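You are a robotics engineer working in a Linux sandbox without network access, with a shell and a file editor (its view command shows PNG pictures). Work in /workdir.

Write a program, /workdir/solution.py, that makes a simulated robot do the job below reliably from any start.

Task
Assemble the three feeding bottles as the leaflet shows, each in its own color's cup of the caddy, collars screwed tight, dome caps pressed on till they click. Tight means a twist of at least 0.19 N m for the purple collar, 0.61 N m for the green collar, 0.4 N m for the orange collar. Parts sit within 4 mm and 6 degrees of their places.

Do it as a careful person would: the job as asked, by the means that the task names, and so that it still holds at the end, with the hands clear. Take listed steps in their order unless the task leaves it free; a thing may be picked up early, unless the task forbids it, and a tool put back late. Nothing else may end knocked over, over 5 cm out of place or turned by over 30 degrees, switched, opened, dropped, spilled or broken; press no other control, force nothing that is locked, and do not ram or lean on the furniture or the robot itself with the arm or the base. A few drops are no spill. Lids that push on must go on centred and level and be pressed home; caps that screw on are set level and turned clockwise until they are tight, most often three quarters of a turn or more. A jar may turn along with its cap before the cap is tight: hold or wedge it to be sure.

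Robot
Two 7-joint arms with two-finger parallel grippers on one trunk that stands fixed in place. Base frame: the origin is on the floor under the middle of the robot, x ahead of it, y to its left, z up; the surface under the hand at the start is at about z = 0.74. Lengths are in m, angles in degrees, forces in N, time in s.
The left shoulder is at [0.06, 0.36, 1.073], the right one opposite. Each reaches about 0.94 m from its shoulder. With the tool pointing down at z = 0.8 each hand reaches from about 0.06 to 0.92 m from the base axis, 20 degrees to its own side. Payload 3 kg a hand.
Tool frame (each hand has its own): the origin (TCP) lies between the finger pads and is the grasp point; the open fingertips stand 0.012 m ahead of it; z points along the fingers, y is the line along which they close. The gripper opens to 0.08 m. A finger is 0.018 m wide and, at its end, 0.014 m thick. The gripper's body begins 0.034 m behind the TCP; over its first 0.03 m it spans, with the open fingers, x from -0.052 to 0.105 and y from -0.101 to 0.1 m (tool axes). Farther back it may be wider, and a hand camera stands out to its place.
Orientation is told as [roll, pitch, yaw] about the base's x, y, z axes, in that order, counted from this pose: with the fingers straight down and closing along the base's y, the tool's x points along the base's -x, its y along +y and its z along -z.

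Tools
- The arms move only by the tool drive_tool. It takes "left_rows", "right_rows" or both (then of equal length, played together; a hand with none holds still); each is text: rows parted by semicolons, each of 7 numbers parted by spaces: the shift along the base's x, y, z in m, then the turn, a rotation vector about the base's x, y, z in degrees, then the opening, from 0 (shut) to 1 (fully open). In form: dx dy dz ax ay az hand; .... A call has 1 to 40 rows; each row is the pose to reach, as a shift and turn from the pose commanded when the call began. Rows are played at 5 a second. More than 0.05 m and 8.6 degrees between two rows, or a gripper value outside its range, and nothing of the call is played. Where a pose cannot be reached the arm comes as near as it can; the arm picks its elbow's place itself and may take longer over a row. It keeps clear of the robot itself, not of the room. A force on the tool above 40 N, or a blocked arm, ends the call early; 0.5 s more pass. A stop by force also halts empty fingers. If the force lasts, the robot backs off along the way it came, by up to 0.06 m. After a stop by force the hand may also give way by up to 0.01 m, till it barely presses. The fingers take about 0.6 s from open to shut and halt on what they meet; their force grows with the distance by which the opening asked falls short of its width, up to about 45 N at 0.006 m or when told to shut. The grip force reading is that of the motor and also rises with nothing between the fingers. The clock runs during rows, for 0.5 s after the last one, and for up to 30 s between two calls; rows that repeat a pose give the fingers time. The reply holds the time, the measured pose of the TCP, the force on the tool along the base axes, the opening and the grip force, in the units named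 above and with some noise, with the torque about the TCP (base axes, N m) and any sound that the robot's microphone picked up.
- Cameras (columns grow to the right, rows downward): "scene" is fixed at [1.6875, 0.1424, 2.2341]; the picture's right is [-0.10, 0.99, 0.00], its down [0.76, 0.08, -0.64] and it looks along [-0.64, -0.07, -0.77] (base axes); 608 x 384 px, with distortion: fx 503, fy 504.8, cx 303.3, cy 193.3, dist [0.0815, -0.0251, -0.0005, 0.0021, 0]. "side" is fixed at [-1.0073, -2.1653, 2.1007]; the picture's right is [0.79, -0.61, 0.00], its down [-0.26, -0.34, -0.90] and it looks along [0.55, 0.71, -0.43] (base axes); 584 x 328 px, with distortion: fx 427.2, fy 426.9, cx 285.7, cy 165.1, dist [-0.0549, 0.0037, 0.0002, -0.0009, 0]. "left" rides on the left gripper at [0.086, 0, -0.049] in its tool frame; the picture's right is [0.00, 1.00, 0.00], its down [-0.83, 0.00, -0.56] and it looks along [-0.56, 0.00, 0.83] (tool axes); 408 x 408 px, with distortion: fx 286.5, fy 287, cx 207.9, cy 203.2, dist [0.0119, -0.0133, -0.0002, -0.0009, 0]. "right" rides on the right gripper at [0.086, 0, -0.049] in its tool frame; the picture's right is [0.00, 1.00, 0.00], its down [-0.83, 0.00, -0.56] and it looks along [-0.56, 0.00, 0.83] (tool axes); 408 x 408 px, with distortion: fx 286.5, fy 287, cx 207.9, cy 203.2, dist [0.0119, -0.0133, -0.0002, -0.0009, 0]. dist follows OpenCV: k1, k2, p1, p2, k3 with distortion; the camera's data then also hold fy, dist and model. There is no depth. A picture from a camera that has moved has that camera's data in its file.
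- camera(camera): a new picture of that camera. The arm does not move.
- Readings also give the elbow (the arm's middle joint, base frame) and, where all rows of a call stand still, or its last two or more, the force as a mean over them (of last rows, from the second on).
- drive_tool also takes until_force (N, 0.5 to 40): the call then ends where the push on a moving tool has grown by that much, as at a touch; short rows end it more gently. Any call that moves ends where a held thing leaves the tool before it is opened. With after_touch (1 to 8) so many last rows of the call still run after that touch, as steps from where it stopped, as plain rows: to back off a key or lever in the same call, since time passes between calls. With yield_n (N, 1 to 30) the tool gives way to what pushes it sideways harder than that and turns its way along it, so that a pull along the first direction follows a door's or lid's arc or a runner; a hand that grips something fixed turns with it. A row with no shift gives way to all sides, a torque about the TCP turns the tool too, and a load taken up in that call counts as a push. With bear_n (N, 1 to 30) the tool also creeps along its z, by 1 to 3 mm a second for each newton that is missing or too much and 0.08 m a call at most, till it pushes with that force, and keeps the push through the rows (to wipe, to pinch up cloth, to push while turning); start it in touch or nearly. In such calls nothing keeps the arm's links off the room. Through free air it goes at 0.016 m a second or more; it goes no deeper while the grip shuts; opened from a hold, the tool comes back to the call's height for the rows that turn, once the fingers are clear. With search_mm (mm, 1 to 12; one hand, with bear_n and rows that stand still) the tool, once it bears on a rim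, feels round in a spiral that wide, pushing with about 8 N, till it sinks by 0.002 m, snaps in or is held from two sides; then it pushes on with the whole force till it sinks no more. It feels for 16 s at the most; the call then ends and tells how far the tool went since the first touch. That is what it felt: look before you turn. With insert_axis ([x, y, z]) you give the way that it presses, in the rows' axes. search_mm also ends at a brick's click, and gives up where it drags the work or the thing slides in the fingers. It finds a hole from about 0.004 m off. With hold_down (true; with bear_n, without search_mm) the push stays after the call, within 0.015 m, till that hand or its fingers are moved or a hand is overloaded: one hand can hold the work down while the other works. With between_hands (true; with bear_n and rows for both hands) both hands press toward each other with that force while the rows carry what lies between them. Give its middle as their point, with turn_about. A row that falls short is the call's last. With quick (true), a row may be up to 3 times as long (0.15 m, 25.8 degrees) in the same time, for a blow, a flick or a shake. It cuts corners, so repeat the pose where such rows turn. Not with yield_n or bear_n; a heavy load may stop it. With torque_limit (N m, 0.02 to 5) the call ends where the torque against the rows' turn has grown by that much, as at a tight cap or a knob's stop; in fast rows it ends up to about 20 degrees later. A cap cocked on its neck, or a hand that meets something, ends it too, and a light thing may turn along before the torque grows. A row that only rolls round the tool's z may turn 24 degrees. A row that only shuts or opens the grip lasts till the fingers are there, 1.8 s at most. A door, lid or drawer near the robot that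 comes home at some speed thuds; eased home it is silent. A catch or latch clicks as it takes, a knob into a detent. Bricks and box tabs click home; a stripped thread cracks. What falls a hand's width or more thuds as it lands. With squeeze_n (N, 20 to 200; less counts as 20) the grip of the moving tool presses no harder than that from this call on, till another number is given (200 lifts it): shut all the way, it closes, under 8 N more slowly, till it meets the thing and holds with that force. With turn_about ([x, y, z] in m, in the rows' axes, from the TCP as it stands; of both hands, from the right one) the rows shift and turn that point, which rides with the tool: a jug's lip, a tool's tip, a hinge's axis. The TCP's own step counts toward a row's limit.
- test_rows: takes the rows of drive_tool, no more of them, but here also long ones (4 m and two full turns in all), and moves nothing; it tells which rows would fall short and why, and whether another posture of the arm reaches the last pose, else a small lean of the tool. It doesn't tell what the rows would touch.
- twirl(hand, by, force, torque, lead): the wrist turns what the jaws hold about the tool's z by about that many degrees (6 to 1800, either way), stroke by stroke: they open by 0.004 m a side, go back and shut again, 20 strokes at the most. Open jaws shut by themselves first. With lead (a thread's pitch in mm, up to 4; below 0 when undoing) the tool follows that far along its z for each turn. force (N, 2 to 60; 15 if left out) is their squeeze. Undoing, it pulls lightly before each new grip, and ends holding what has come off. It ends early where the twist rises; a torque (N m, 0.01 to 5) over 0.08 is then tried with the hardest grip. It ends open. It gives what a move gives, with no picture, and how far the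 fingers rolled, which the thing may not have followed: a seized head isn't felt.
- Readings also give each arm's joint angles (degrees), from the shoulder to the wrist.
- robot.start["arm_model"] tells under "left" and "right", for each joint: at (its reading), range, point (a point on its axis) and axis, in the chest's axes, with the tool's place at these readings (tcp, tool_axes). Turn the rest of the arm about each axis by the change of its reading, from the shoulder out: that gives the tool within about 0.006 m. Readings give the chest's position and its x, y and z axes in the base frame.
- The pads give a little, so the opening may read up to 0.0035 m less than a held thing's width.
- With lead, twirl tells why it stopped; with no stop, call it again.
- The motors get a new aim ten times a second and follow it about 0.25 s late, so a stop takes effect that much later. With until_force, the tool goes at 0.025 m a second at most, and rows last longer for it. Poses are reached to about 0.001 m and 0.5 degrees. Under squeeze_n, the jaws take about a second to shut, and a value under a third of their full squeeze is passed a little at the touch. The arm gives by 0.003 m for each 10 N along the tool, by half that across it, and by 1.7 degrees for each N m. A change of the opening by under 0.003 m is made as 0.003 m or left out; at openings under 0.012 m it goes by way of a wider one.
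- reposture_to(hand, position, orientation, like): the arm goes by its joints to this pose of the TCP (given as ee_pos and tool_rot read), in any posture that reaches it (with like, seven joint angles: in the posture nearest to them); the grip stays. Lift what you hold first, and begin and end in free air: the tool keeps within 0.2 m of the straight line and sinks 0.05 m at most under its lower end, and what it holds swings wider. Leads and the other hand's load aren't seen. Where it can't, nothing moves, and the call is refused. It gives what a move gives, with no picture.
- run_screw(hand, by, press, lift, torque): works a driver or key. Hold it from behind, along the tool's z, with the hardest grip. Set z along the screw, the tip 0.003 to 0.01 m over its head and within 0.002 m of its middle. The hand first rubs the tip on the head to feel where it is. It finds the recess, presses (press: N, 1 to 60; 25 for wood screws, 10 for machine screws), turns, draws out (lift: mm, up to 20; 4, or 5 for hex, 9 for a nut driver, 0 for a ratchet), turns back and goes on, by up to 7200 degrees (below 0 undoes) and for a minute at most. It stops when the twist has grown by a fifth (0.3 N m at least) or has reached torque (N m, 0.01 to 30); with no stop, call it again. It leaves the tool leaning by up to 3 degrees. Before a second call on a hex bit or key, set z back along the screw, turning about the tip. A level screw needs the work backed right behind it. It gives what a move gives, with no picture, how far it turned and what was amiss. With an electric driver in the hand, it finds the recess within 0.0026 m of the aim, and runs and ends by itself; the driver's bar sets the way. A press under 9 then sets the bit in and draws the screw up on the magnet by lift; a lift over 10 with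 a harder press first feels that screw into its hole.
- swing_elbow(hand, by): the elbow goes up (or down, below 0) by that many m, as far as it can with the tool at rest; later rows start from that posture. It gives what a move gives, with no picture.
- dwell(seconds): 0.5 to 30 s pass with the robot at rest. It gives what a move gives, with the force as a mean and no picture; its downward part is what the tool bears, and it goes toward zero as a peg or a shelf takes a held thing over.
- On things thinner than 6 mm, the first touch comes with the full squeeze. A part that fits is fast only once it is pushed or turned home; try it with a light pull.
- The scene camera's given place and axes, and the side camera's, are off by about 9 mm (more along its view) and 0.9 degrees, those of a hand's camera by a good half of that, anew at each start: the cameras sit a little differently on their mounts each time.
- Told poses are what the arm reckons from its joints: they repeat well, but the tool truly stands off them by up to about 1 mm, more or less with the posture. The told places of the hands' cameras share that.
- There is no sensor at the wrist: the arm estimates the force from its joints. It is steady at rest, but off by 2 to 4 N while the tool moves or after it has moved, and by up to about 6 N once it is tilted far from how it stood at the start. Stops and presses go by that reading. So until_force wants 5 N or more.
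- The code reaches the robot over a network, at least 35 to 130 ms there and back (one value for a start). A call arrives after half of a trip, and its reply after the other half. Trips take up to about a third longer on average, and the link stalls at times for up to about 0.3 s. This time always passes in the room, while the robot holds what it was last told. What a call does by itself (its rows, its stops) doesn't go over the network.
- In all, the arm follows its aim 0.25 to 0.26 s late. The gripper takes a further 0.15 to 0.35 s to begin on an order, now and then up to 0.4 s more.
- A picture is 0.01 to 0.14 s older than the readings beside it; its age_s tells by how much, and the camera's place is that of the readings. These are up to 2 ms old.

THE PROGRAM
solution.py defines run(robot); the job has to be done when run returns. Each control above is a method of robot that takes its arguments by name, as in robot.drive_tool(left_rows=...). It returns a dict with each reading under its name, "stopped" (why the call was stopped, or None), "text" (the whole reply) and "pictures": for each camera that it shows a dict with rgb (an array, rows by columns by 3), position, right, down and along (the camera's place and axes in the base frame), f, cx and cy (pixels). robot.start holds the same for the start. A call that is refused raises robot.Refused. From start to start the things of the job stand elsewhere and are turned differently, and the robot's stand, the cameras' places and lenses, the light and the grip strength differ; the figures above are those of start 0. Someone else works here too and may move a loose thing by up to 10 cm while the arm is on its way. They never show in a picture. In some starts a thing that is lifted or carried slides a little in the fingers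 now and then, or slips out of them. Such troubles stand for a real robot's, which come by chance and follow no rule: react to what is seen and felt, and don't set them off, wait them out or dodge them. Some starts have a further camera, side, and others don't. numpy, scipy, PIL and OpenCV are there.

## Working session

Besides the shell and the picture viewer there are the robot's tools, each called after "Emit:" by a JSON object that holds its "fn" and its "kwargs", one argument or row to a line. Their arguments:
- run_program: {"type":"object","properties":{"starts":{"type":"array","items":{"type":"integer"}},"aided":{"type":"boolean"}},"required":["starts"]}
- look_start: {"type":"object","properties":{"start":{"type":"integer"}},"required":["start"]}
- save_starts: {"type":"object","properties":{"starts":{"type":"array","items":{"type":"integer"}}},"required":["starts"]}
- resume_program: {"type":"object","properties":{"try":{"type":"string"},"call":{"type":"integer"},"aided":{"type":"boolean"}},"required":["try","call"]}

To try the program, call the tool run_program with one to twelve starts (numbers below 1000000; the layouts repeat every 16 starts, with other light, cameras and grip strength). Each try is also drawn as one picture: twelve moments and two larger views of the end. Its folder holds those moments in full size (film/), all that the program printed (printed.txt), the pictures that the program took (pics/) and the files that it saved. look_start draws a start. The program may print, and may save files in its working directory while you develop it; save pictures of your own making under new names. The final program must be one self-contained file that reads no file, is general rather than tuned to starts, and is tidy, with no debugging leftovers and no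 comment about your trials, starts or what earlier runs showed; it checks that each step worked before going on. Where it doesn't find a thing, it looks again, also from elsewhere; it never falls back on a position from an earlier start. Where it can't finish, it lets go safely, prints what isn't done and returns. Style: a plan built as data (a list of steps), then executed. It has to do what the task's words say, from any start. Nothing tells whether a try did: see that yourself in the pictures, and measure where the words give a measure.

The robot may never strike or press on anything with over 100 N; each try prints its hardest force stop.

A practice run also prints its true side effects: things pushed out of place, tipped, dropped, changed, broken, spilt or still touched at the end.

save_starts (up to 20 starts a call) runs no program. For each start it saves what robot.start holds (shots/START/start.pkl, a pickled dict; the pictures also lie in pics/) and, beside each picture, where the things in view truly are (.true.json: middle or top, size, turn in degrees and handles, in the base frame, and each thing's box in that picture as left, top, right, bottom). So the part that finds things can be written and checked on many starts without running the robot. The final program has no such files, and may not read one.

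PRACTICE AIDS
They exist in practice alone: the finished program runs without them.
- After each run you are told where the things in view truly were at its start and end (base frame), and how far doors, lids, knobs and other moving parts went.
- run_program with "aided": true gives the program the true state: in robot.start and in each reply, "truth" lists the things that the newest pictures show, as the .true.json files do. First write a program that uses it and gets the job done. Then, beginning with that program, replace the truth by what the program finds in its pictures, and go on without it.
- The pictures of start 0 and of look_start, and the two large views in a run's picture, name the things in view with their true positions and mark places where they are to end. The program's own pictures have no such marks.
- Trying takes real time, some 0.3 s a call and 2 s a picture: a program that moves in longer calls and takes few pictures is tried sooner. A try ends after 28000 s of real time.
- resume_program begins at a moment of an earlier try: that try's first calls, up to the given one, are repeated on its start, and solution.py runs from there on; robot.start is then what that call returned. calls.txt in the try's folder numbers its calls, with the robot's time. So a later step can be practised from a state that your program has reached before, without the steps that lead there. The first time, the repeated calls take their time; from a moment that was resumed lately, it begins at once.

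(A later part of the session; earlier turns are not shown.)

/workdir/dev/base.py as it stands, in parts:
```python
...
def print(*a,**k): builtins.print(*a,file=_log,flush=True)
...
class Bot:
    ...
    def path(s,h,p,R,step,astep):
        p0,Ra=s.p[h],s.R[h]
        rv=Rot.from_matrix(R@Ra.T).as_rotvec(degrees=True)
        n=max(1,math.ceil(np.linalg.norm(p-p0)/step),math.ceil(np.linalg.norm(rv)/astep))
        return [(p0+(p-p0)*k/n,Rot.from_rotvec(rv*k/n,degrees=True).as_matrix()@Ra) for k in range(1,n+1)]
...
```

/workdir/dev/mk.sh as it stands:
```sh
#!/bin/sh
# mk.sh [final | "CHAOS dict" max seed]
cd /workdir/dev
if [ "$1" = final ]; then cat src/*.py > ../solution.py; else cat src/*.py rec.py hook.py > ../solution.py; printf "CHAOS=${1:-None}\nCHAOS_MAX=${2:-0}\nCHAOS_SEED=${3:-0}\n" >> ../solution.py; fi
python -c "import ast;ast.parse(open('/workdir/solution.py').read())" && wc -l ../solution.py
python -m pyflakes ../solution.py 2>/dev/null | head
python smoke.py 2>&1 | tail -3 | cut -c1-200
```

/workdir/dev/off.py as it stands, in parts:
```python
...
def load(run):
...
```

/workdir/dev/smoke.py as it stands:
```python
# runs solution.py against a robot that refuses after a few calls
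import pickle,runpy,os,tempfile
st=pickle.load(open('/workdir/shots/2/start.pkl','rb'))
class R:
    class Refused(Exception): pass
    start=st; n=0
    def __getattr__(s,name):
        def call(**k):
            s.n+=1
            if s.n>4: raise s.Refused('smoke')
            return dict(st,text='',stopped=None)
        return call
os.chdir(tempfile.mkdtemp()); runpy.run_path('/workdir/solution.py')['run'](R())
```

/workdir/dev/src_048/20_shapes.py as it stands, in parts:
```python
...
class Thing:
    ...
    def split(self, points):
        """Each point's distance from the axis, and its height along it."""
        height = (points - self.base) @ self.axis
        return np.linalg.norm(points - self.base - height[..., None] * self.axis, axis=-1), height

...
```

Emit:
{"fn": "run_program", "kwargs": {
  "starts": [408,409,410,411,412,413,414,415,416,417,418,419]
}}

```text
start 408: the program ran to its end; ended at 1248 s after 788 calls; force stops 0; side effects: none; picture: runs/048_start408/film.png
truly, at the start (base frame, m): bottle caddy middle [0.723, -0.054, 0.758], turned 143.0 degrees; purple feeding bottle middle [0.463, -0.054, 0.793], turned 158.0 degrees; bottle nipple middle [0.743, -0.384, 0.762], turned -36.0 degrees; green feeding bottle middle [0.831, -0.237, 0.793], turned -76.0 degrees; bottle nipple middle [0.858, 0.205, 0.762], turned -142.0 degrees; orange feeding bottle middle [0.693, 0.185, 0.793], turned -133.0 degrees; bottle nipple middle [0.63, -0.276, 0.762], turned -67.0 degrees; purple collar middle [0.436, -0.322, 0.752], turned -142.0 degrees; purple dome cap middle [0.595, 0.324, 0.76], turned 128.0 degrees; green collar middle [0.534, 0.032, 0.752], turned -86.0 degrees; green dome cap middle [0.537, -0.296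, 0.76], turned 6.0 degrees; orange collar middle [0.74, -0.288, 0.752], turned 14.0 degrees; orange dome cap middle [0.465, -0.169, 0.76], turned -145.0 degrees
truly, at the end (base frame, m): bottle caddy middle [0.723, -0.054, 0.758], turned 143.0 degrees; purple feeding bottle middle [0.791, -0.106, 0.802], turned -81.0 degrees; bottle nipple middle [0.723, -0.056, 0.872], turned 20.0 degrees; green feeding bottle middle [0.722, -0.055, 0.802], turned -20.0 degrees; bottle nipple middle [0.655, -0.005, 0.872], turned 6.0 degrees; orange feeding bottle middle [0.655, -0.004, 0.802], turned -10.0 degrees; bottle nipple middle [0.79, -0.107, 0.872], turned 78.0 degrees; purple collar middle [0.791, -0.106, 0.856], turned 124.0 degrees; purple dome cap middle [0.791, -0.106, 0.882], turned 96.0 degrees; green collar middle [0.722, -0.055, 0.856], turned 132.0 degrees; green dome cap middle [0.722, -0.055, 0.882], turned 22.0 degrees; orange collar middle [0.655, -0.004, 0.856], turned -72.0 degrees; orange dome cap middle [0.655, -0.004, 0.882], turned -148.0 degrees
nipple on the orange cup: stopped in row 4 (left hand): the held thing left the tool; the commanded pose is now the measured one
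purple collar tight: stopped in row 5 (right hand): the held thing left the tool; the commanded pose is now the measured one
Done.

start 409: the program ran to its end; ended at 1019 s after 657 calls; force stops 0; side effects: none; picture: runs/048_start409/film.png
truly, at the start (base frame, m): bottle caddy middle [0.754, -0.003, 0.758], turned -100.0 degrees; purple feeding bottle middle [0.72, 0.216, 0.793], turned 5.0 degrees; bottle nipple middle [0.703, -0.374, 0.762], turned 93.0 degrees; green feeding bottle middle [0.621, -0.23, 0.793], turned 63.0 degrees; bottle nipple middle [0.621, 0.092, 0.762], turned 28.0 degrees; orange feeding bottle middle [0.36, 0.103, 0.793], turned -33.0 degrees; bottle nipple middle [0.639, -0.056, 0.762], turned 62.0 degrees; purple collar middle [0.499, -0.276, 0.752], turned -160.0 degrees; purple dome cap middle [0.46, 0.313, 0.76], turned -134.0 degrees; green collar middle [0.767, 0.311, 0.752], turned 76.0 degrees; green dome cap middle [0.592, -0.371, 0.76], turned 57.0 degrees; orange collar middle [0.902, -0.317, 0.752], turned 3.0 degrees; orange dome cap middle [0.527, -0.122, 0.76], turned -93.0 degrees
truly, at the end (base frame, m): bottle caddy middle [0.755, -0.003, 0.758], turned -100.0 degrees; purple feeding bottle middle [0.769, 0.081, 0.802], turned 130.0 degrees; bottle nipple middle [0.74, -0.087, 0.872], turned 166.0 degrees; green feeding bottle middle [0.755, -0.003, 0.802], turned -128.0 degrees; bottle nipple middle [0.77, 0.08, 0.872], turned 170.0 degrees; orange feeding bottle middle [0.74, -0.088, 0.802], turned -43.0 degrees; bottle nipple middle [0.755, -0.003, 0.872], turned -134.0 degrees; purple collar middle [0.769, 0.081, 0.856], turned 116.0 degrees; purple dome cap middle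 [0.769, 0.081, 0.882], turned -148.0 degrees; green collar middle [0.755, -0.003, 0.856], turned -40.0 degrees; green dome cap middle [0.755, -0.003, 0.882], turned 85.0 degrees; orange collar middle [0.74, -0.088, 0.856], turned -152.0 degrees; orange dome cap middle [0.741, -0.088, 0.882], turned -99.0 degrees
Done.

start 410: the program ran to its end; ended at 1039 s after 651 calls; force stops 0; side effects: none; picture: runs/048_start410/film.png
truly, at the start (base frame, m): bottle caddy middle [0.739, -0.014, 0.758], turned -101.0 degrees; purple feeding bottle middle [0.551, 0.107, 0.793], turned -99.0 degrees; bottle nipple middle [0.517, 0.027, 0.762], turned -10.0 degrees; green feeding bottle middle [0.56, -0.356, 0.793], turned 86.0 degrees; bottle nipple middle [0.688, 0.167, 0.762], turned -108.0 degrees; orange feeding bottle middle [0.712, 0.303, 0.793], turned -62.0 degrees; bottle nipple middle [0.584, -0.256, 0.762], turned -119.0 degrees; purple collar middle [0.625, -0.074, 0.752], turned -92.0 degrees; purple dome cap middle [0.528, 0.336, 0.76], turned 49.0 degrees; green collar middle [0.798, 0.238, 0.752], turned -3.0 degrees; green dome cap middle [0.852, -0.292, 0.76], turned 25.0 degrees; orange collar middle [0.723, -0.293, 0.752], turned -162.0 degrees; orange dome cap middle [0.406, 0.08, 0.76], turned -23.0 degrees
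truly, at the end (base frame, m): bottle caddy middle [0.739, -0.014, 0.758], turned -102.0 degrees; purple feeding bottle middle [0.756, 0.07, 0.802], turned -68.0 degrees; bottle nipple middle [0.74, -0.015, 0.872], turned 6.0 degrees; green feeding bottle middle [0.739, -0.014, 0.802], turned 161.0 degrees; bottle nipple middle [0.757, 0.07, 0.872], turned -84.0 degrees; orange feeding bottle middle [0.723, -0.099, 0.802], turned -71.0 degrees; bottle nipple middle [0.722, -0.098, 0.872], turned -63.0 degrees; purple collar middle [0.756, 0.07, 0.856], turned 62.0 degrees; purple dome cap middle [0.756, 0.07, 0.882], turned 25.0 degrees; green collar middle [0.739, -0.014, 0.856], turned 135.0 degrees; green dome cap middle [0.739, -0.014, 0.882], turned 45.0 degrees; orange collar middle [0.723, -0.099, 0.856], turned 45.0 degrees; orange dome cap middle [0.723, -0.099, 0.882], turned -53.0 degrees
bottle on the green cup: something on the table has been moved
Done.

start 411: the program ran to its end; ended at 2001 s after 1185 calls; force stops 0; side effects: none; picture: runs/048_start411/film.png
truly, at the start (base frame, m): bottle caddy middle [0.63, -0.122, 0.758], turned -82.0 degrees; purple feeding bottle middle [0.66, 0.064, 0.793], turned 12.0 degrees; bottle nipple middle [0.439, -0.482, 0.762], turned 71.0 degrees; green feeding bottle middle [0.518, -0.281, 0.793], turned 5.0 degrees; bottle nipple middle [0.643, 0.223, 0.762], turned -89.0 degrees; orange feeding bottle middle [0.774, -0.131, 0.793], turned 59.0 degrees; bottle nipple middle [0.802, -0.253, 0.762], turned -151.0 degrees; purple collar middle [0.532, -0.496, 0.752], turned -139.0 degrees; purple dome cap middle [0.567, 0.203, 0.76], turned 170.0 degrees; green collar middle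 [0.741, -0.005, 0.752], turned -12.0 degrees; green dome cap middle [0.853, -0.543, 0.76], turned 115.0 degrees; orange collar middle [0.791, -0.363, 0.752], turned 54.0 degrees; orange dome cap middle [0.576, 0.066, 0.76], turned 114.0 degrees
truly, at the end (base frame, m): bottle caddy middle [0.627, -0.121, 0.758], turned -83.0 degrees; purple feeding bottle middle [0.617, -0.036, 0.802], turned 34.0 degrees; bottle nipple middle [0.639, -0.205, 0.872], turned -119.0 degrees; green feeding bottle middle [0.626, -0.12, 0.802], turned 179.0 degrees; bottle nipple middle [0.616, -0.036, 0.872], turned -78.0 degrees; orange feeding bottle middle [0.638, -0.205, 0.802], turned -166.0 degrees; bottle nipple middle [0.625, -0.12, 0.872], turned 23.0 degrees; purple collar middle [0.617, -0.036, 0.856], turned 106.0 degrees; purple dome cap middle [0.617, -0.036, 0.882], turned 154.0 degrees; green collar middle [0.626, -0.12, 0.856], turned -116.0 degrees; green dome cap middle [0.626, -0.12, 0.882], turned 102.0 degrees; orange collar middle [0.638, -0.205, 0.856], turned 98.0 degrees; orange dome cap middle [0.638, -0.205, 0.882], turned 80.0 degrees
nipple on the orange cup: stopped in row 9 (right hand): the held thing left the tool; the commanded pose is now the measured one
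green dome clicked on: stopped in row 5 (right hand): the held thing left the tool; the commanded pose is now the measured one
green dome clicked on: stopped in row 22 (right hand): the held thing left the tool; the commanded pose is now the measured one
green dome clicked on: stopped in row 5 (left hand): the held thing left the tool; the commanded pose is now the measured one
Done.

start 412: the program ran to its end; ended at 2203 s after 1251 calls; force stops 0; side effects: none; picture: runs/048_start412/film.png
truly, at the start (base frame, m): bottle caddy middle [0.656, -0.051, 0.758], turned 0.0 degrees; purple feeding bottle middle [0.653, 0.134, 0.793], turned -139.0 degrees; bottle nipple middle [0.411, -0.227, 0.762], turned -66.0 degrees; green feeding bottle middle [0.476, -0.122, 0.793], turned -5.0 degrees; bottle nipple middle [0.673, 0.293, 0.762], turned 34.0 degrees; orange feeding bottle middle [0.789, 0.205, 0.793], turned -12.0 degrees; bottle nipple middle [0.676, -0.213, 0.762], turned 50.0 degrees; purple collar middle [0.774, -0.448, 0.752], turned 45.0 degrees; purple dome cap middle [0.437, -0.007, 0.76], turned -74.0 degrees; green collar middle [0.458, 0.113, 0.752], turned -38.0 degrees; green dome cap middle [0.348, -0.34, 0.76], turned -96.0 degrees; orange collar middle [0.5, -0.264, 0.752], turned 78.0 degrees; orange dome cap middle [0.581, -0.21, 0.76], turned 2.0 degrees
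truly, at the end (base frame, m): bottle caddy middle [0.659, -0.052, 0.758], turned 0.0 degrees; purple feeding bottle middle [0.575, -0.052, 0.802], turned 164.0 degrees; green feeding bottle middle [0.658, -0.052, 0.802], turned 131.0 degrees; orange feeding bottle middle [0.744, -0.051, 0.802], turned -65.0 degrees; purple collar middle [0.575, -0.052, 0.856], turned 171.0 degrees; purple dome cap middle [0.575, -0.052, 0.882], turned -82.0 degrees; green collar middle [0.658, -0.052, 0.856], turned -119.0 degrees; green dome cap middle [0.658, -0.052, 0.882], turned -75.0 degrees; orange collar middle [0.744, -0.051, 0.856], turned -164.0 degrees; orange dome cap middle [0.744, -0.051, 0.883], turned 8.0 degrees
purple dome clicked on: the purple dome has not clicked
purple dome clicked on: the purple dome does not go into its place
orange dome clicked on: the orange dome has not clicked
orange dome clicked on: the orange dome cannot be reached
orange dome clicked on: the orange dome cannot be reached
orange dome clicked on: the orange dome cannot be reached
orange dome clicked on: the orange dome cannot be reached
orange dome clicked on: the orange dome cannot be reached
orange dome clicked on: the orange dome cannot be reached
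orange dome clicked on: the orange dome cannot be reached
Not done: orange dome clicked on

start 413: the program ran to its end; ended at 1158 s after 748 calls; force stops 0; side effects: none; picture: runs/048_start413/film.png
truly, at the start (base frame, m): bottle caddy middle [0.69, -0.09, 0.758], turned -90.0 degrees; purple feeding bottle middle [0.575, -0.1, 0.793], turned -162.0 degrees; bottle nipple middle [0.512, -0.185, 0.762], turned -112.0 degrees; green feeding bottle middle [0.584, -0.332, 0.793], turned -168.0 degrees; bottle nipple middle [0.783, -0.089, 0.762], turned 1.0 degrees; orange feeding bottle middle [0.673, 0.186, 0.793], turned -25.0 degrees; bottle nipple middle [0.586, -0.211, 0.762], turned 77.0 degrees; purple collar middle [0.723, -0.361, 0.752], turned 77.0 degrees; purple dome cap middle [0.481, -0.016, 0.76], turned 121.0 degrees; green collar middle [0.363, -0.004, 0.752], turned -138.0 degrees; green dome cap middle [0.471, -0.439, 0.76], turned 2.0 degrees; orange collar middle [0.639, -0.459, 0.752], turned 89.0 degrees; orange dome cap middle [0.399, -0.18, 0.76], turned 40.0 degrees
truly, at the end (base frame, m): bottle caddy middle [0.691, -0.09, 0.758], turned -90.0 degrees; purple feeding bottle middle [0.691, -0.006, 0.802], turned -18.0 degrees; bottle nipple middle [0.69, -0.176, 0.872], turned 47.0 degrees; green feeding bottle middle [0.69, -0.09, 0.802], turned -112.0 degrees; bottle nipple middle [0.691, -0.005, 0.872], turned 171.0 degrees; orange feeding bottle middle [0.691, -0.175, 0.802], turned 107.0 degrees; bottle nipple middle [0.69, -0.09, 0.872], turned 119.0 degrees; purple collar middle [0.691, -0.006, 0.856], turned 26.0 degrees; purple dome cap middle [0.691, -0.006, 0.882], turned 110.0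 degrees; green collar middle [0.69, -0.09, 0.856], turned 37.0 degrees; green dome cap middle [0.69, -0.09, 0.882], turned 47.0 degrees; orange collar middle [0.691, -0.175, 0.856], turned 45.0 degrees; orange dome cap middle [0.691, -0.175, 0.882], turned 41.0 degrees
purple collar tight: stopped in row 3 (right hand): the held thing left the tool; the commanded pose is now the measured one
purple collar tight: stopped in row 5 (right hand): the held thing left the tool; the commanded pose is now the measured one
Done.

start 414: the program ran to its end; ended at 1082 s after 716 calls; force stops 0; side effects: none; picture: runs/048_start414/film.png
truly, at the start (base frame, m): bottle caddy middle [0.499, 0.056, 0.758], turned -179.0 degrees; purple feeding bottle middle [0.705, 0.183, 0.793], turned 95.0 degrees; bottle nipple middle [0.688, -0.183, 0.762], turned 31.0 degrees; green feeding bottle middle [0.582, -0.187, 0.793], turned -69.0 degrees; bottle nipple middle [0.717, 0.048, 0.762], turned -30.0 degrees; orange feeding bottle middle [0.731, 0.451, 0.793], turned -113.0 degrees; bottle nipple middle [0.744, -0.05, 0.762], turned 60.0 degrees; purple collar middle [0.751, -0.269, 0.752], turned 86.0 degrees; purple dome cap middle [0.5, 0.189, 0.76], turned 48.0 degrees; green collar middle [0.93, 0.331, 0.752], turned -47.0 degrees; green dome cap middle [0.768, -0.141, 0.76], turned 114.0 degrees; orange collar middle [0.583, -0.325, 0.752], turned -11.0 degrees; orange dome cap middle [0.811, 0.348, 0.76], turned 8.0 degrees
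truly, at the end (base frame, m): bottle caddy middle [0.5, 0.056, 0.758], turned -179.0 degrees; purple feeding bottle middle [0.583, 0.058, 0.802], turned -134.0 degrees; bottle nipple middle [0.416, 0.054, 0.872], turned 99.0 degrees; green feeding bottle middle [0.5, 0.055, 0.802], turned 103.0 degrees; bottle nipple middle [0.583, 0.059, 0.872], turned 122.0 degrees; orange feeding bottle middle [0.416, 0.054, 0.802], turned -127.0 degrees; bottle nipple middle [0.501, 0.054, 0.872], turned -137.0 degrees; purple collar middle [0.583, 0.058, 0.856], turned 23.0 degrees; purple dome cap middle [0.583, 0.058, 0.882], turned 58.0 degrees; green collar middle [0.5, 0.055, 0.856], turned 131.0 degrees; green dome cap middle [0.5, 0.055, 0.882], turned 142.0 degrees; orange collar middle [0.416, 0.054, 0.856], turned -146.0 degrees; orange dome cap middle [0.416, 0.054, 0.882], turned -31.0 degrees
orange collar tight: the orange collar is not tight
Done.

start 415: the program ran to its end; ended at 1703 s after 1063 calls; force stops 0; side effects: none; picture: runs/048_start415/film.png
truly, at the start (base frame, m): bottle caddy middle [0.685, -0.052, 0.758], turned -90.0 degrees; purple feeding bottle middle [0.862, 0.24, 0.793], turned -55.0 degrees; bottle nipple middle [0.566, 0.025, 0.762], turned -170.0 degrees; green feeding bottle middle [0.696, -0.447, 0.793], turned 157.0 degrees; bottle nipple middle [0.443, 0.023, 0.762], turned 176.0 degrees; orange feeding bottle middle [0.398, 0.209, 0.793], turned 169.0 degrees; bottle nipple middle [0.43, -0.202, 0.762], turned -87.0 degrees; purple collar middle [0.673, -0.287, 0.752], turned 73.0 degrees; purple dome cap middle [0.69, 0.19, 0.76], turned 112.0 degrees; green collar middle [0.547, 0.209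, 0.752], turned 34.0 degrees; green dome cap middle [0.518, -0.095, 0.76], turned -147.0 degrees; orange collar middle [0.519, -0.222, 0.752], turned -16.0 degrees; orange dome cap middle [0.596, 0.363, 0.76], turned 122.0 degrees
truly, at the end (base frame, m): bottle caddy middle [0.687, -0.052, 0.758], turned -91.0 degrees; purple feeding bottle middle [0.687, 0.034, 0.802], turned 61.0 degrees; bottle nipple middle [0.687, -0.134, 0.872], turned -3.0 degrees; green feeding bottle middle [0.688, -0.053, 0.802], turned -31.0 degrees; bottle nipple middle [0.688, 0.035, 0.872], turned -35.0 degrees; orange feeding bottle middle [0.686, -0.135, 0.802], turned -69.0 degrees; bottle nipple middle [0.688, -0.054, 0.872], turned 55.0 degrees; purple collar middle [0.687, 0.034, 0.856], turned 18.0 degrees; purple dome cap middle [0.687, 0.034, 0.882], turned 100.0 degrees; green collar middle [0.688, -0.053, 0.856], turned -89.0 degrees; green dome cap middle [0.688, -0.053, 0.882], turned -150.0 degrees; orange collar middle [0.686, -0.135, 0.856], turned -95.0 degrees; orange dome cap middle [0.686, -0.135, 0.882], turned 83.0 degrees
bottle on the purple cup: stopped in row 6 (left hand): the held thing left the tool; the commanded pose is now the measured one
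bottle on the orange cup: stopped in row 4 (left hand): the held thing left the tool; the commanded pose is now the measured one
bottle on the orange cup: stopped in row 4 (left hand): the held thing left the tool; the commanded pose is now the measured one
nipple on the purple cup: stopped in row 3 (left hand): the held thing left the tool; the commanded pose is now the measured one
green collar tight: stopped in row 3 (left hand): the held thing left the tool; the commanded pose is now the measured one
Done.

start 416: the program ran to its end; ended at 994 s after 635 calls; force stops 0; side effects: none; picture: runs/048_start416/film.png
truly, at the start (base frame, m): bottle caddy middle [0.682, -0.079, 0.758], turned -102.0 degrees; purple feeding bottle middle [0.669, 0.267, 0.793], turned 149.0 degrees; bottle nipple middle [0.441, -0.01, 0.762], turned -59.0 degrees; green feeding bottle middle [0.532, -0.329, 0.793], turned 37.0 degrees; bottle nipple middle [0.529, 0.16, 0.762], turned 173.0 degrees; orange feeding bottle middle [0.631, 0.386, 0.793], turned 165.0 degrees; bottle nipple middle [0.474, -0.155, 0.762], turned -87.0 degrees; purple collar middle [0.863, -0.268, 0.752], turned -164.0 degrees; purple dome cap middle [0.605, 0.171, 0.76], turned -12.0 degrees; green collar middle [0.708, 0.175, 0.752], turned -33.0 degrees; green dome cap middle [0.664, -0.326, 0.76], turned 128.0 degrees; orange collar middle [0.389, -0.326, 0.752], turned -81.0 degrees; orange dome cap middle [0.567, -0.058, 0.76], turned 15.0 degrees; leaflet middle [0.918, 0.014, 0.873], turned -94.0 degrees
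truly, at the end (base frame, m): bottle caddy middle [0.683, -0.078, 0.758], turned -102.0 degrees; purple feeding bottle middle [0.7, 0.004, 0.802], turned -88.0 degrees; bottle nipple middle [0.666, -0.163, 0.872], turned 75.0 degrees; green feeding bottle middle [0.682, -0.078, 0.802], turned -172.0 degrees; bottle nipple middle [0.7, 0.003, 0.872], turned -48.0 degrees; orange feeding bottle middle [0.666, -0.162, 0.802], turned -100.0 degrees; bottle nipple middle [0.682, -0.077, 0.872], turned 38.0 degrees; purple collar middle [0.7, 0.004, 0.856], turned 104.0 degrees; purple dome cap middle [0.699, 0.004, 0.882], turned -21.0 degrees; green collar middle [0.682, -0.078, 0.856], turned -147.0 degrees; green dome cap middle [0.682, -0.078, 0.882], turned 150.0 degrees; orange collar middle [0.666, -0.162, 0.856], turned -138.0 degrees; orange dome cap middle [0.666, -0.162, 0.882], turned 14.0 degrees
Done.

start 417: the program ran to its end; ended at 1133 s after 737 calls; force stops 0; side effects: none; picture: runs/048_start417/film.png
truly, at the start (base frame, m): bottle caddy middle [0.713, 0.005, 0.758], turned -101.0 degrees; purple feeding bottle middle [0.601, 0.236, 0.793], turned -83.0 degrees; bottle nipple middle [0.44, -0.191, 0.762], turned -79.0 degrees; green feeding bottle middle [0.677, -0.269, 0.793], turned -176.0 degrees; bottle nipple middle [0.556, -0.012, 0.762], turned 144.0 degrees; orange feeding bottle middle [0.737, 0.198, 0.793], turned -93.0 degrees; bottle nipple middle [0.629, -0.177, 0.762], turned 44.0 degrees; purple collar middle [0.53, -0.211, 0.752], turned -79.0 degrees; purple dome cap middle [0.442, 0.124, 0.76], turned 144.0 degrees; green collar middle [0.498, 0.229, 0.752], turned -3.0 degrees; green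 dome cap middle [0.726, -0.179, 0.76], turned -27.0 degrees; orange collar middle [0.764, -0.329, 0.752], turned -59.0 degrees; orange dome cap middle [0.6, 0.088, 0.76], turned -15.0 degrees; leaflet middle [0.902, 0.075, 0.873], turned -88.0 degrees
truly, at the end (base frame, m): bottle caddy middle [0.713, 0.005, 0.758], turned -101.0 degrees; purple feeding bottle middle [0.729, 0.087, 0.802], turned 92.0 degrees; bottle nipple middle [0.697, -0.079, 0.872], turned 7.0 degrees; green feeding bottle middle [0.714, 0.005, 0.802], turned 6.0 degrees; bottle nipple middle [0.73, 0.087, 0.872], turned -65.0 degrees; orange feeding bottle middle [0.697, -0.079, 0.802], turned -37.0 degrees; bottle nipple middle [0.715, 0.004, 0.872], turned -145.0 degrees; purple collar middle [0.729, 0.087, 0.856], turned -167.0 degrees; purple dome cap middle [0.729, 0.087, 0.882], turned 154.0 degrees; green collar middle [0.714, 0.005, 0.856], turned -123.0 degrees; green dome cap middle [0.714, 0.005, 0.882], turned -63.0 degrees; orange collar middle [0.697, -0.079, 0.856], turned -120.0 degrees; orange dome cap middle [0.697, -0.079, 0.882], turned -21.0 degrees
cameras aligned: something on the table has been moved
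bottle on the purple cup: stopped in row 3 (left hand): the held thing left the tool; the commanded pose is now the measured one
Done.

start 418: the program ran to its end; ended at 1694 s after 1030 calls; force stops 0; side effects: none; picture: runs/048_start418/film.png
truly, at the start (base frame, m): bottle caddy middle [0.853, 0.124, 0.758], turned 93.0 degrees; purple feeding bottle middle [0.673, -0.052, 0.793], turned 84.0 degrees; bottle nipple middle [0.801, -0.319, 0.762], turned 15.0 degrees; green feeding bottle middle [0.846, -0.233, 0.793], turned 133.0 degrees; bottle nipple middle [0.718, 0.056, 0.762], turned -118.0 degrees; orange feeding bottle middle [0.584, 0.135, 0.793], turned -172.0 degrees; bottle nipple middle [0.726, -0.386, 0.762], turned -61.0 degrees; purple collar middle [0.501, 0.006, 0.752], turned 0.0 degrees; purple dome cap middle [0.805, 0.385, 0.76], turned 148.0 degrees; green collar middle [0.675, 0.335, 0.752], turned 29.0 degrees; green dome cap middle [0.651, -0.185, 0.76], turned 160.0 degrees; orange collar middle [0.719, -0.295, 0.752], turned -51.0 degrees; orange dome cap middle [0.668, 0.152, 0.76], turned 96.0 degrees
truly, at the end (base frame, m): bottle caddy middle [0.81, 0.132, 0.758], turned 76.0 degrees; purple feeding bottle middle [0.789, 0.05, 0.802], turned 55.0 degrees; bottle nipple middle [0.829, 0.214, 0.872], turned 61.0 degrees; green feeding bottle middle [0.809, 0.132, 0.802], turned -69.0 degrees; bottle nipple middle [0.789, 0.049, 0.872], turned -142.0 degrees; orange feeding bottle middle [0.829, 0.214, 0.802], turned -100.0 degrees; bottle nipple middle [0.809, 0.132, 0.872], turned 110.0 degrees; purple collar middle [0.789, 0.05, 0.856], turned 79.0 degrees; purple dome cap middle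 [0.789, 0.05, 0.882], turned 122.0 degrees; green collar middle [0.809, 0.132, 0.856], turned -99.0 degrees; green dome cap middle [0.809, 0.132, 0.882], turned -66.0 degrees; orange collar middle [0.829, 0.214, 0.856], turned 173.0 degrees; orange dome cap middle [0.829, 0.214, 0.882], turned 74.0 degrees
collar on the orange cup: stopped in row 4 (left hand): the held thing left the tool; the commanded pose is now the measured one
green dome clicked on: stopped in row 4 (left hand): the held thing left the tool; the commanded pose is now the measured one
Done.

start 419: the program ran to its end; ended at 996 s after 630 calls; force stops 0; side effects: none; picture: runs/048_start419/film.png
truly, at the start (base frame, m): bottle caddy middle [0.681, -0.172, 0.758], turned -84.0 degrees; purple feeding bottle middle [0.744, 0.092, 0.793], turned -164.0 degrees; bottle nipple middle [0.718, -0.362, 0.762], turned 42.0 degrees; green feeding bottle middle [0.686, -0.515, 0.793], turned -111.0 degrees; bottle nipple middle [0.538, -0.016, 0.762], turned 2.0 degrees; orange feeding bottle middle [0.843, 0.145, 0.793], turned -161.0 degrees; bottle nipple middle [0.546, -0.268, 0.762], turned 157.0 degrees; purple collar middle [0.453, -0.533, 0.752], turned 51.0 degrees; purple dome cap middle [0.504, -0.095, 0.76], turned 162.0 degrees; green collar middle [0.561, 0.112, 0.752], turned -116.0 degrees; green dome cap middle [0.414, -0.114, 0.76], turned -127.0 degrees; orange collar middle [0.842, -0.485, 0.752], turned -44.0 degrees; orange dome cap middle [0.456, -0.255, 0.76], turned -61.0 degrees
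truly, at the end (base frame, m): bottle caddy middle [0.683, -0.172, 0.758], turned -84.0 degrees; purple feeding bottle middle [0.672, -0.087, 0.802], turned -68.0 degrees; bottle nipple middle [0.691, -0.257, 0.872], turned -105.0 degrees; green feeding bottle middle [0.682, -0.17, 0.802], turned 20.0 degrees; bottle nipple middle [0.671, -0.088, 0.872], turned 101.0 degrees; orange feeding bottle middle [0.691, -0.256, 0.802], turned -24.0 degrees; bottle nipple middle [0.682, -0.17, 0.872], turned -86.0 degrees; purple collar middle [0.672, -0.087, 0.856], turned 28.0 degrees; purple dome cap middle [0.672, -0.087, 0.882], turned 157.0 degrees; green collar middle [0.682, -0.17, 0.856], turned 157.0 degrees; green dome cap middle [0.682, -0.17, 0.882], turned -128.0 degrees; orange collar middle [0.691, -0.256, 0.856], turned -153.0 degrees; orange dome cap middle [0.691, -0.256, 0.882], turned -66.0 degrees
Done.
```

View /workdir/runs/048_start412/film.png

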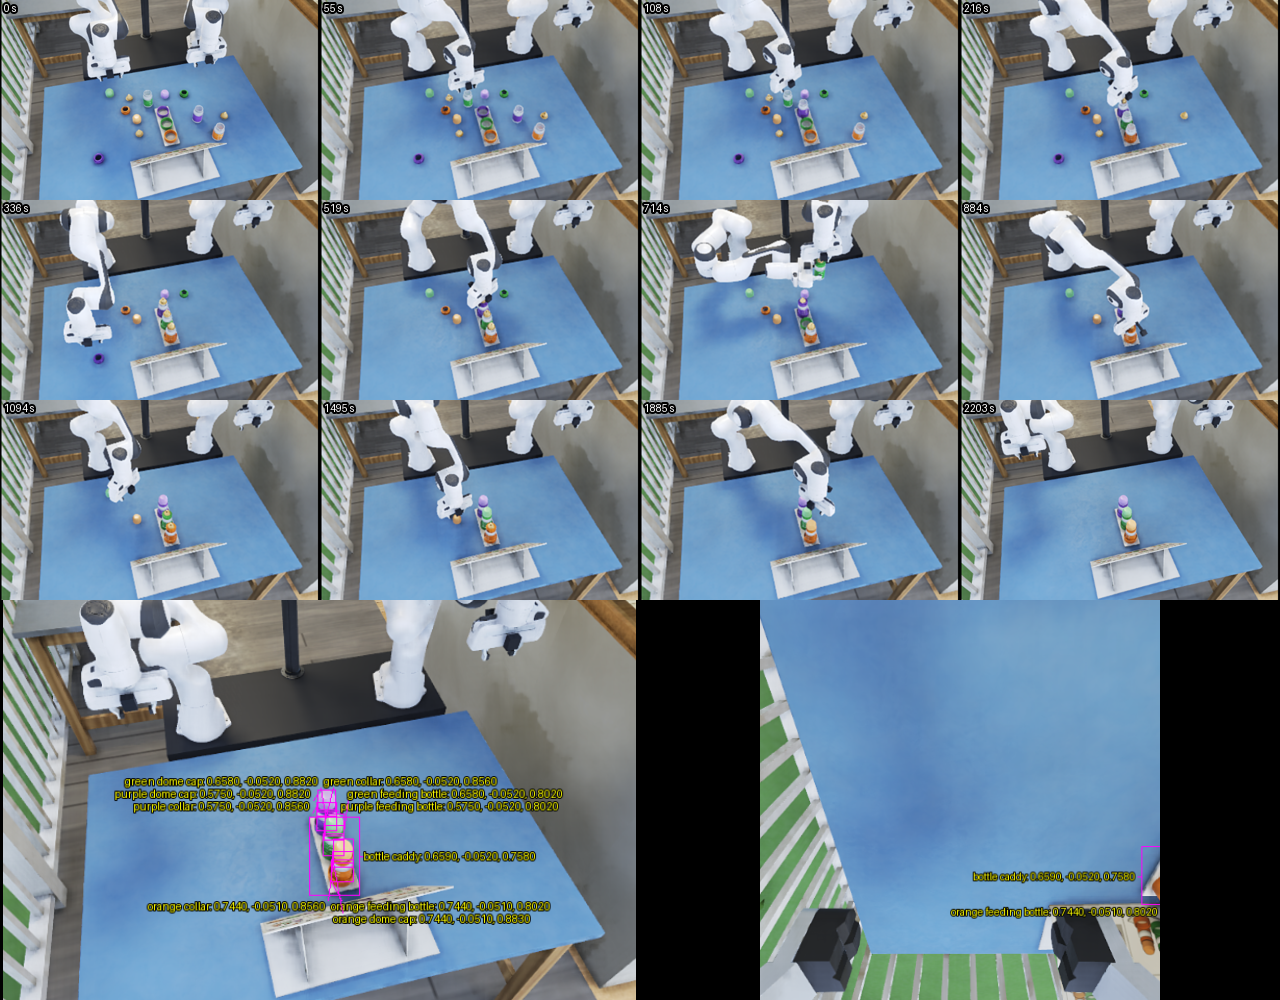

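```bash
cd /workdir; python - <<'E'
import glob,json,os,numpy as np
L=[l.split() for l in open('/workdir/runs/048_start412/calls.txt')]
cams=[(int(n),float(t)) for n,t,_,name in L if name=='camera']
fs=sorted(glob.glob('/workdir/runs/048_start412/pics/*.json'),key=lambda f:int(os.path.basename(f).split('_')[0]))[4:]
print(len(cams),len(fs))
prev=0
for (n,t),f in zip(cams,fs):
    d=json.load(open(f))
    if 480<n<860: print(n,n-prev,t,os.path.basename(f)[:-5],np.round(d['position'],3),np.round(d['along'],2))
    prev=n
E
```

```text
235 235
491 15 724.6 541_left [ 0.587 -0.004  0.97 ] [ 0.47 -0.32 -0.83]
502 11 739.1 552_left [ 0.588 -0.002  0.95 ] [ 0.47 -0.32 -0.83]
507 5 747.9 557_right [ 0.418 -0.286  0.986] [ 0.55  0.12 -0.82]
512 5 759.7 563_right [ 0.418 -0.286  0.843] [ 0.55  0.12 -0.82]
520 8 772.5 571_right [ 0.672 -0.1    0.993] [ 0.47  0.32 -0.82]
533 13 788.5 584_right [ 0.669 -0.102  0.96 ] [ 0.51  0.36 -0.78]
538 5 792.6 589_right [ 0.655 -0.156  0.986] [ 0.37  0.43 -0.82]
541 3 795.9 593_right [ 0.866 -0.111  0.985] [-0.51  0.24 -0.82]
545 4 800.8 597_right [0.664 0.059 0.985] [ 0.32 -0.47 -0.82]
549 4 811.3 601_right [ 0.822 -0.018  0.968] [-0.52 -0.23 -0.82]
565 16 833.8 617_right [ 0.823 -0.016  0.966] [-0.52 -0.23 -0.82]
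581 16 856.3 634_right [ 0.824 -0.018  0.968] [-0.51 -0.23 -0.83]
597 16 879.2 650_right [ 0.826 -0.017  0.967] [-0.52 -0.23 -0.82]
614 17 903.4 668_right [ 0.827 -0.019  0.967] [-0.51 -0.24 -0.82]
627 13 919.9 681_right [0.713 0.024 0.954] [ 0.24 -0.52 -0.82]
630 3 922.6 684_right [ 0.676 -0.104  0.967] [ 0.47  0.32 -0.82]
639 9 934.1 694_right [ 0.435 -0.052  1.15 ] [ 0.57  0.   -0.82]
654 15 959.9 709_right [ 0.676 -0.1    0.971] [ 0.47  0.32 -0.82]
663 9 972.6 718_right [ 0.673 -0.106  0.945] [ 0.51  0.36 -0.78]
668 5 976.8 723_right [ 0.657 -0.159  0.986] [ 0.37  0.43 -0.82]
671 3 980.0 727_right [ 0.869 -0.115  0.984] [-0.51  0.25 -0.82]
675 4 985.0 731_right [0.668 0.057 0.986] [ 0.32 -0.47 -0.82]
677 2 989.5 733_right [ 0.375 -0.068  0.985] [ 0.41  0.39 -0.82]
682 5 1000.6 738_right [ 0.377 -0.068  0.86 ] [ 0.41  0.39 -0.82]
689 7 1011.6 745_right [ 0.504 -0.099  0.999] [ 0.49  0.29 -0.82]
710 21 1037.6 767_left [0.314 0.331 1.188] [ 0.56  0.   -0.83]
711 1 1037.7 768_right [ 0.314 -0.332  1.188] [ 0.57  0.   -0.82]
713 2 1040.9 770_left [0.62  0.386 1.168] [ 0.   -0.56 -0.83]
714 1 1041.0 771_right [ 0.622 -0.388  1.17 ] [-0.    0.56 -0.83]
717 3 1046.7 774_left [0.605 0.096 1.168] [ 0.1   0.55 -0.83]
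718 1 1046.8 775_right [ 0.605 -0.097  1.169] [ 0.1  -0.56 -0.82]
724 6 1058.9 781_right [ 0.485 -0.167  1.071] [ 0.31  0.47 -0.82]
727 3 1062.1 784_right [ 0.69  -0.097  1.07 ] [-0.54  0.18 -0.82]
731 4 1067.0 788_right [0.47  0.048 1.071] [ 0.38 -0.42 -0.82]
735 4 1096.4 793_right [ 0.477 -0.303  0.997] [ 0.43  0.37 -0.82]
738 3 1099.5 796_right [ 0.693 -0.29   0.997] [-0.47  0.32 -0.82]
742 4 1104.5 800_right [ 0.52  -0.092  0.998] [ 0.25 -0.51 -0.82]
746 4 1127.8 804_right [ 0.5   -0.165  0.997] [ 0.32  0.46 -0.83]
749 3 1130.9 807_right [ 0.704 -0.098  0.998] [-0.53  0.18 -0.83]
753 4 1135.8 811_right [0.488 0.049 0.998] [ 0.36 -0.42 -0.83]
755 2 1139.6 813_right [ 0.501 -0.1    0.998] [ 0.48  0.29 -0.83]
758 3 1142.4 816_right [ 0.5   -0.1    0.986] [ 0.48  0.29 -0.83]
764 6 1151.3 822_right [ 0.504 -0.096  1.   ] [ 0.48  0.28 -0.83]
784 20 1176.0 843_right [ 0.501 -0.099  0.989] [ 0.55  0.32 -0.78]
805 21 1202.2 864_right [ 0.502 -0.096  0.99 ] [ 0.54  0.32 -0.78]
828 23 1231.1 888_right [ 0.501 -0.097  0.987] [ 0.55  0.32 -0.77]
830 2 1233.5 890_right [0.515 0.062 0.978] [ 0.47  0.43 -0.78]
840 10 1255.6 900_left [0.314 0.33  1.188] [ 0.56  0.   -0.83]
841 1 1255.6 901_right [ 0.315 -0.332  1.19 ] [ 0.56  0.   -0.83]
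843 2 1259.0 903_left [0.62  0.386 1.168] [ 0.   -0.57 -0.82]
844 1 1259.1 904_right [ 0.621 -0.387  1.17 ] [ 0.    0.56 -0.83]
847 3 1264.8 907_left [0.606 0.096 1.168] [ 0.1   0.56 -0.82]
848 1 1264.9 908_right [ 0.606 -0.097  1.169] [ 0.09 -0.55 -0.83]
855 7 1279.4 916_left [0.489 0.227 0.984] [ 0.37 -0.43 -0.83]
858 3 1282.6 919_left [0.699 0.181 0.985] [-0.51 -0.24 -0.83]
```

```bash
cd /workdir; dev/mk.sh; cat dev/caps.py; cat dev/E.sh dev/S.sh
```

```text
2271 ../solution.py
Not done: everything. (2 setbacks)
import sys,re,numpy as np,glob
for r in sorted(glob.glob('/workdir/runs/'+sys.argv[1])):
    out=[]; cur=None; L=open(r+'/log.txt').read().split('\n')
    for i,l in enumerate(L):
        if l.startswith('== cap'): cur=l.split()[2][0]; state=None
        elif l.startswith(('== recover','== tighten','== run_down')): cur=None
        if not cur: continue
        m=re.match(r'#\d+ \[\d+\] ([LR]) \d+r p=(\[.*?\]) r=(\[.*?\]) F=(\[.*?\]).* w=(\S+)',l)
        if m: prev=globals().get('now'); now=(eval(m[2]),eval(m[4]),float(m[5]))
        if l.startswith('== press'): state=now; top=0
        if state and m: top=max(top,now[1][2])
        if 'heard' in l and ('snap' in l or 'click' in l): out.append(f"{cur}:{prev[1][2]:.0f}/{now[1][2]:.0f}N dz{(now[0][2]-state[0][2])*1000:.1f}" if state else f'{cur}:early'); 
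        if 'not clicked' in l and l.startswith('!!'): out.append(f'{cur}:FAIL {top:.0f}N dz{(now[0][2]-state[0][2])*1000:.1f}')
    print(r[14:],' | '.join(out))
#!/bin/sh
# events of one run: E.sh RUN [first] [count]
grep -E "^(!!|\*\*|  -- examine|== shove|  -- sits False)" /workdir/runs/$1/log.txt | grep -v "test drop" | sed 's/  -- examine/ ex/; s/setback in //; s/something on the table has been moved/MOVED/; s/stopped in row//; s/; the commanded.*//' | sed -E 's/ +/ /g' | cut -c1-140 | uniq -c | sed -E 's/^ +1 //' | tail -n +${2:-1} | head -${3:-20}
#!/bin/sh
# context of the n-th setback: S.sh RUN n lines
f=$(ls /workdir/runs/$1*/log.txt); n=$(grep -n '^!!' $f | sed -n "$2p" | cut -d: -f1); head -$n $f | tail -${3:-14} | sed -E 's/ q=\[[^]]*\]//' | cut -c1-${4:-170}
```

Emit:
{"fn": "run_program", "kwargs": {
  "starts": [412],
  "aided": true
}}

```text
start 412: the program ran to its end; ended at 2040 s after 1119 calls; force stops 0; side effects: none; picture: runs/049_start412/film.png
truly, at the start (base frame, m): bottle caddy middle [0.656, -0.051, 0.758], turned 0.0 degrees; purple feeding bottle middle [0.653, 0.134, 0.793], turned -139.0 degrees; bottle nipple middle [0.411, -0.227, 0.762], turned -66.0 degrees; green feeding bottle middle [0.476, -0.122, 0.793], turned -5.0 degrees; bottle nipple middle [0.673, 0.293, 0.762], turned 34.0 degrees; orange feeding bottle middle [0.789, 0.205, 0.793], turned -12.0 degrees; bottle nipple middle [0.676, -0.213, 0.762], turned 50.0 degrees; purple collar middle [0.774, -0.448, 0.752], turned 45.0 degrees; purple dome cap middle [0.437, -0.007, 0.76], turned -74.0 degrees; green collar middle [0.458, 0.113, 0.752], turned -38.0 degrees; green dome cap middle [0.348, -0.34, 0.76], turned -96.0 degrees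; orange collar middle [0.5, -0.264, 0.752], turned 78.0 degrees; orange dome cap middle [0.581, -0.21, 0.76], turned 2.0 degrees
truly, at the end (base frame, m): bottle caddy middle [0.655, -0.054, 0.758], turned 1.0 degrees; purple feeding bottle middle [0.572, -0.054, 0.802], turned -15.0 degrees; green feeding bottle middle [0.654, -0.053, 0.802], turned 131.0 degrees; orange feeding bottle middle [0.741, -0.052, 0.802], turned -66.0 degrees; purple collar middle [0.572, -0.054, 0.856], turned -3.0 degrees; purple dome cap middle [0.571, -0.054, 0.882], turned -86.0 degrees; green collar middle [0.654, -0.053, 0.856], turned -121.0 degrees; green dome cap middle [0.654, -0.053, 0.882], turned -77.0 degrees; orange collar middle [0.741, -0.052, 0.856], turned -161.0 degrees; orange dome cap middle [0.741, -0.052, 0.882], turned 13.0 degrees
Not done: orange dome clicked on (8 setbacks)
```

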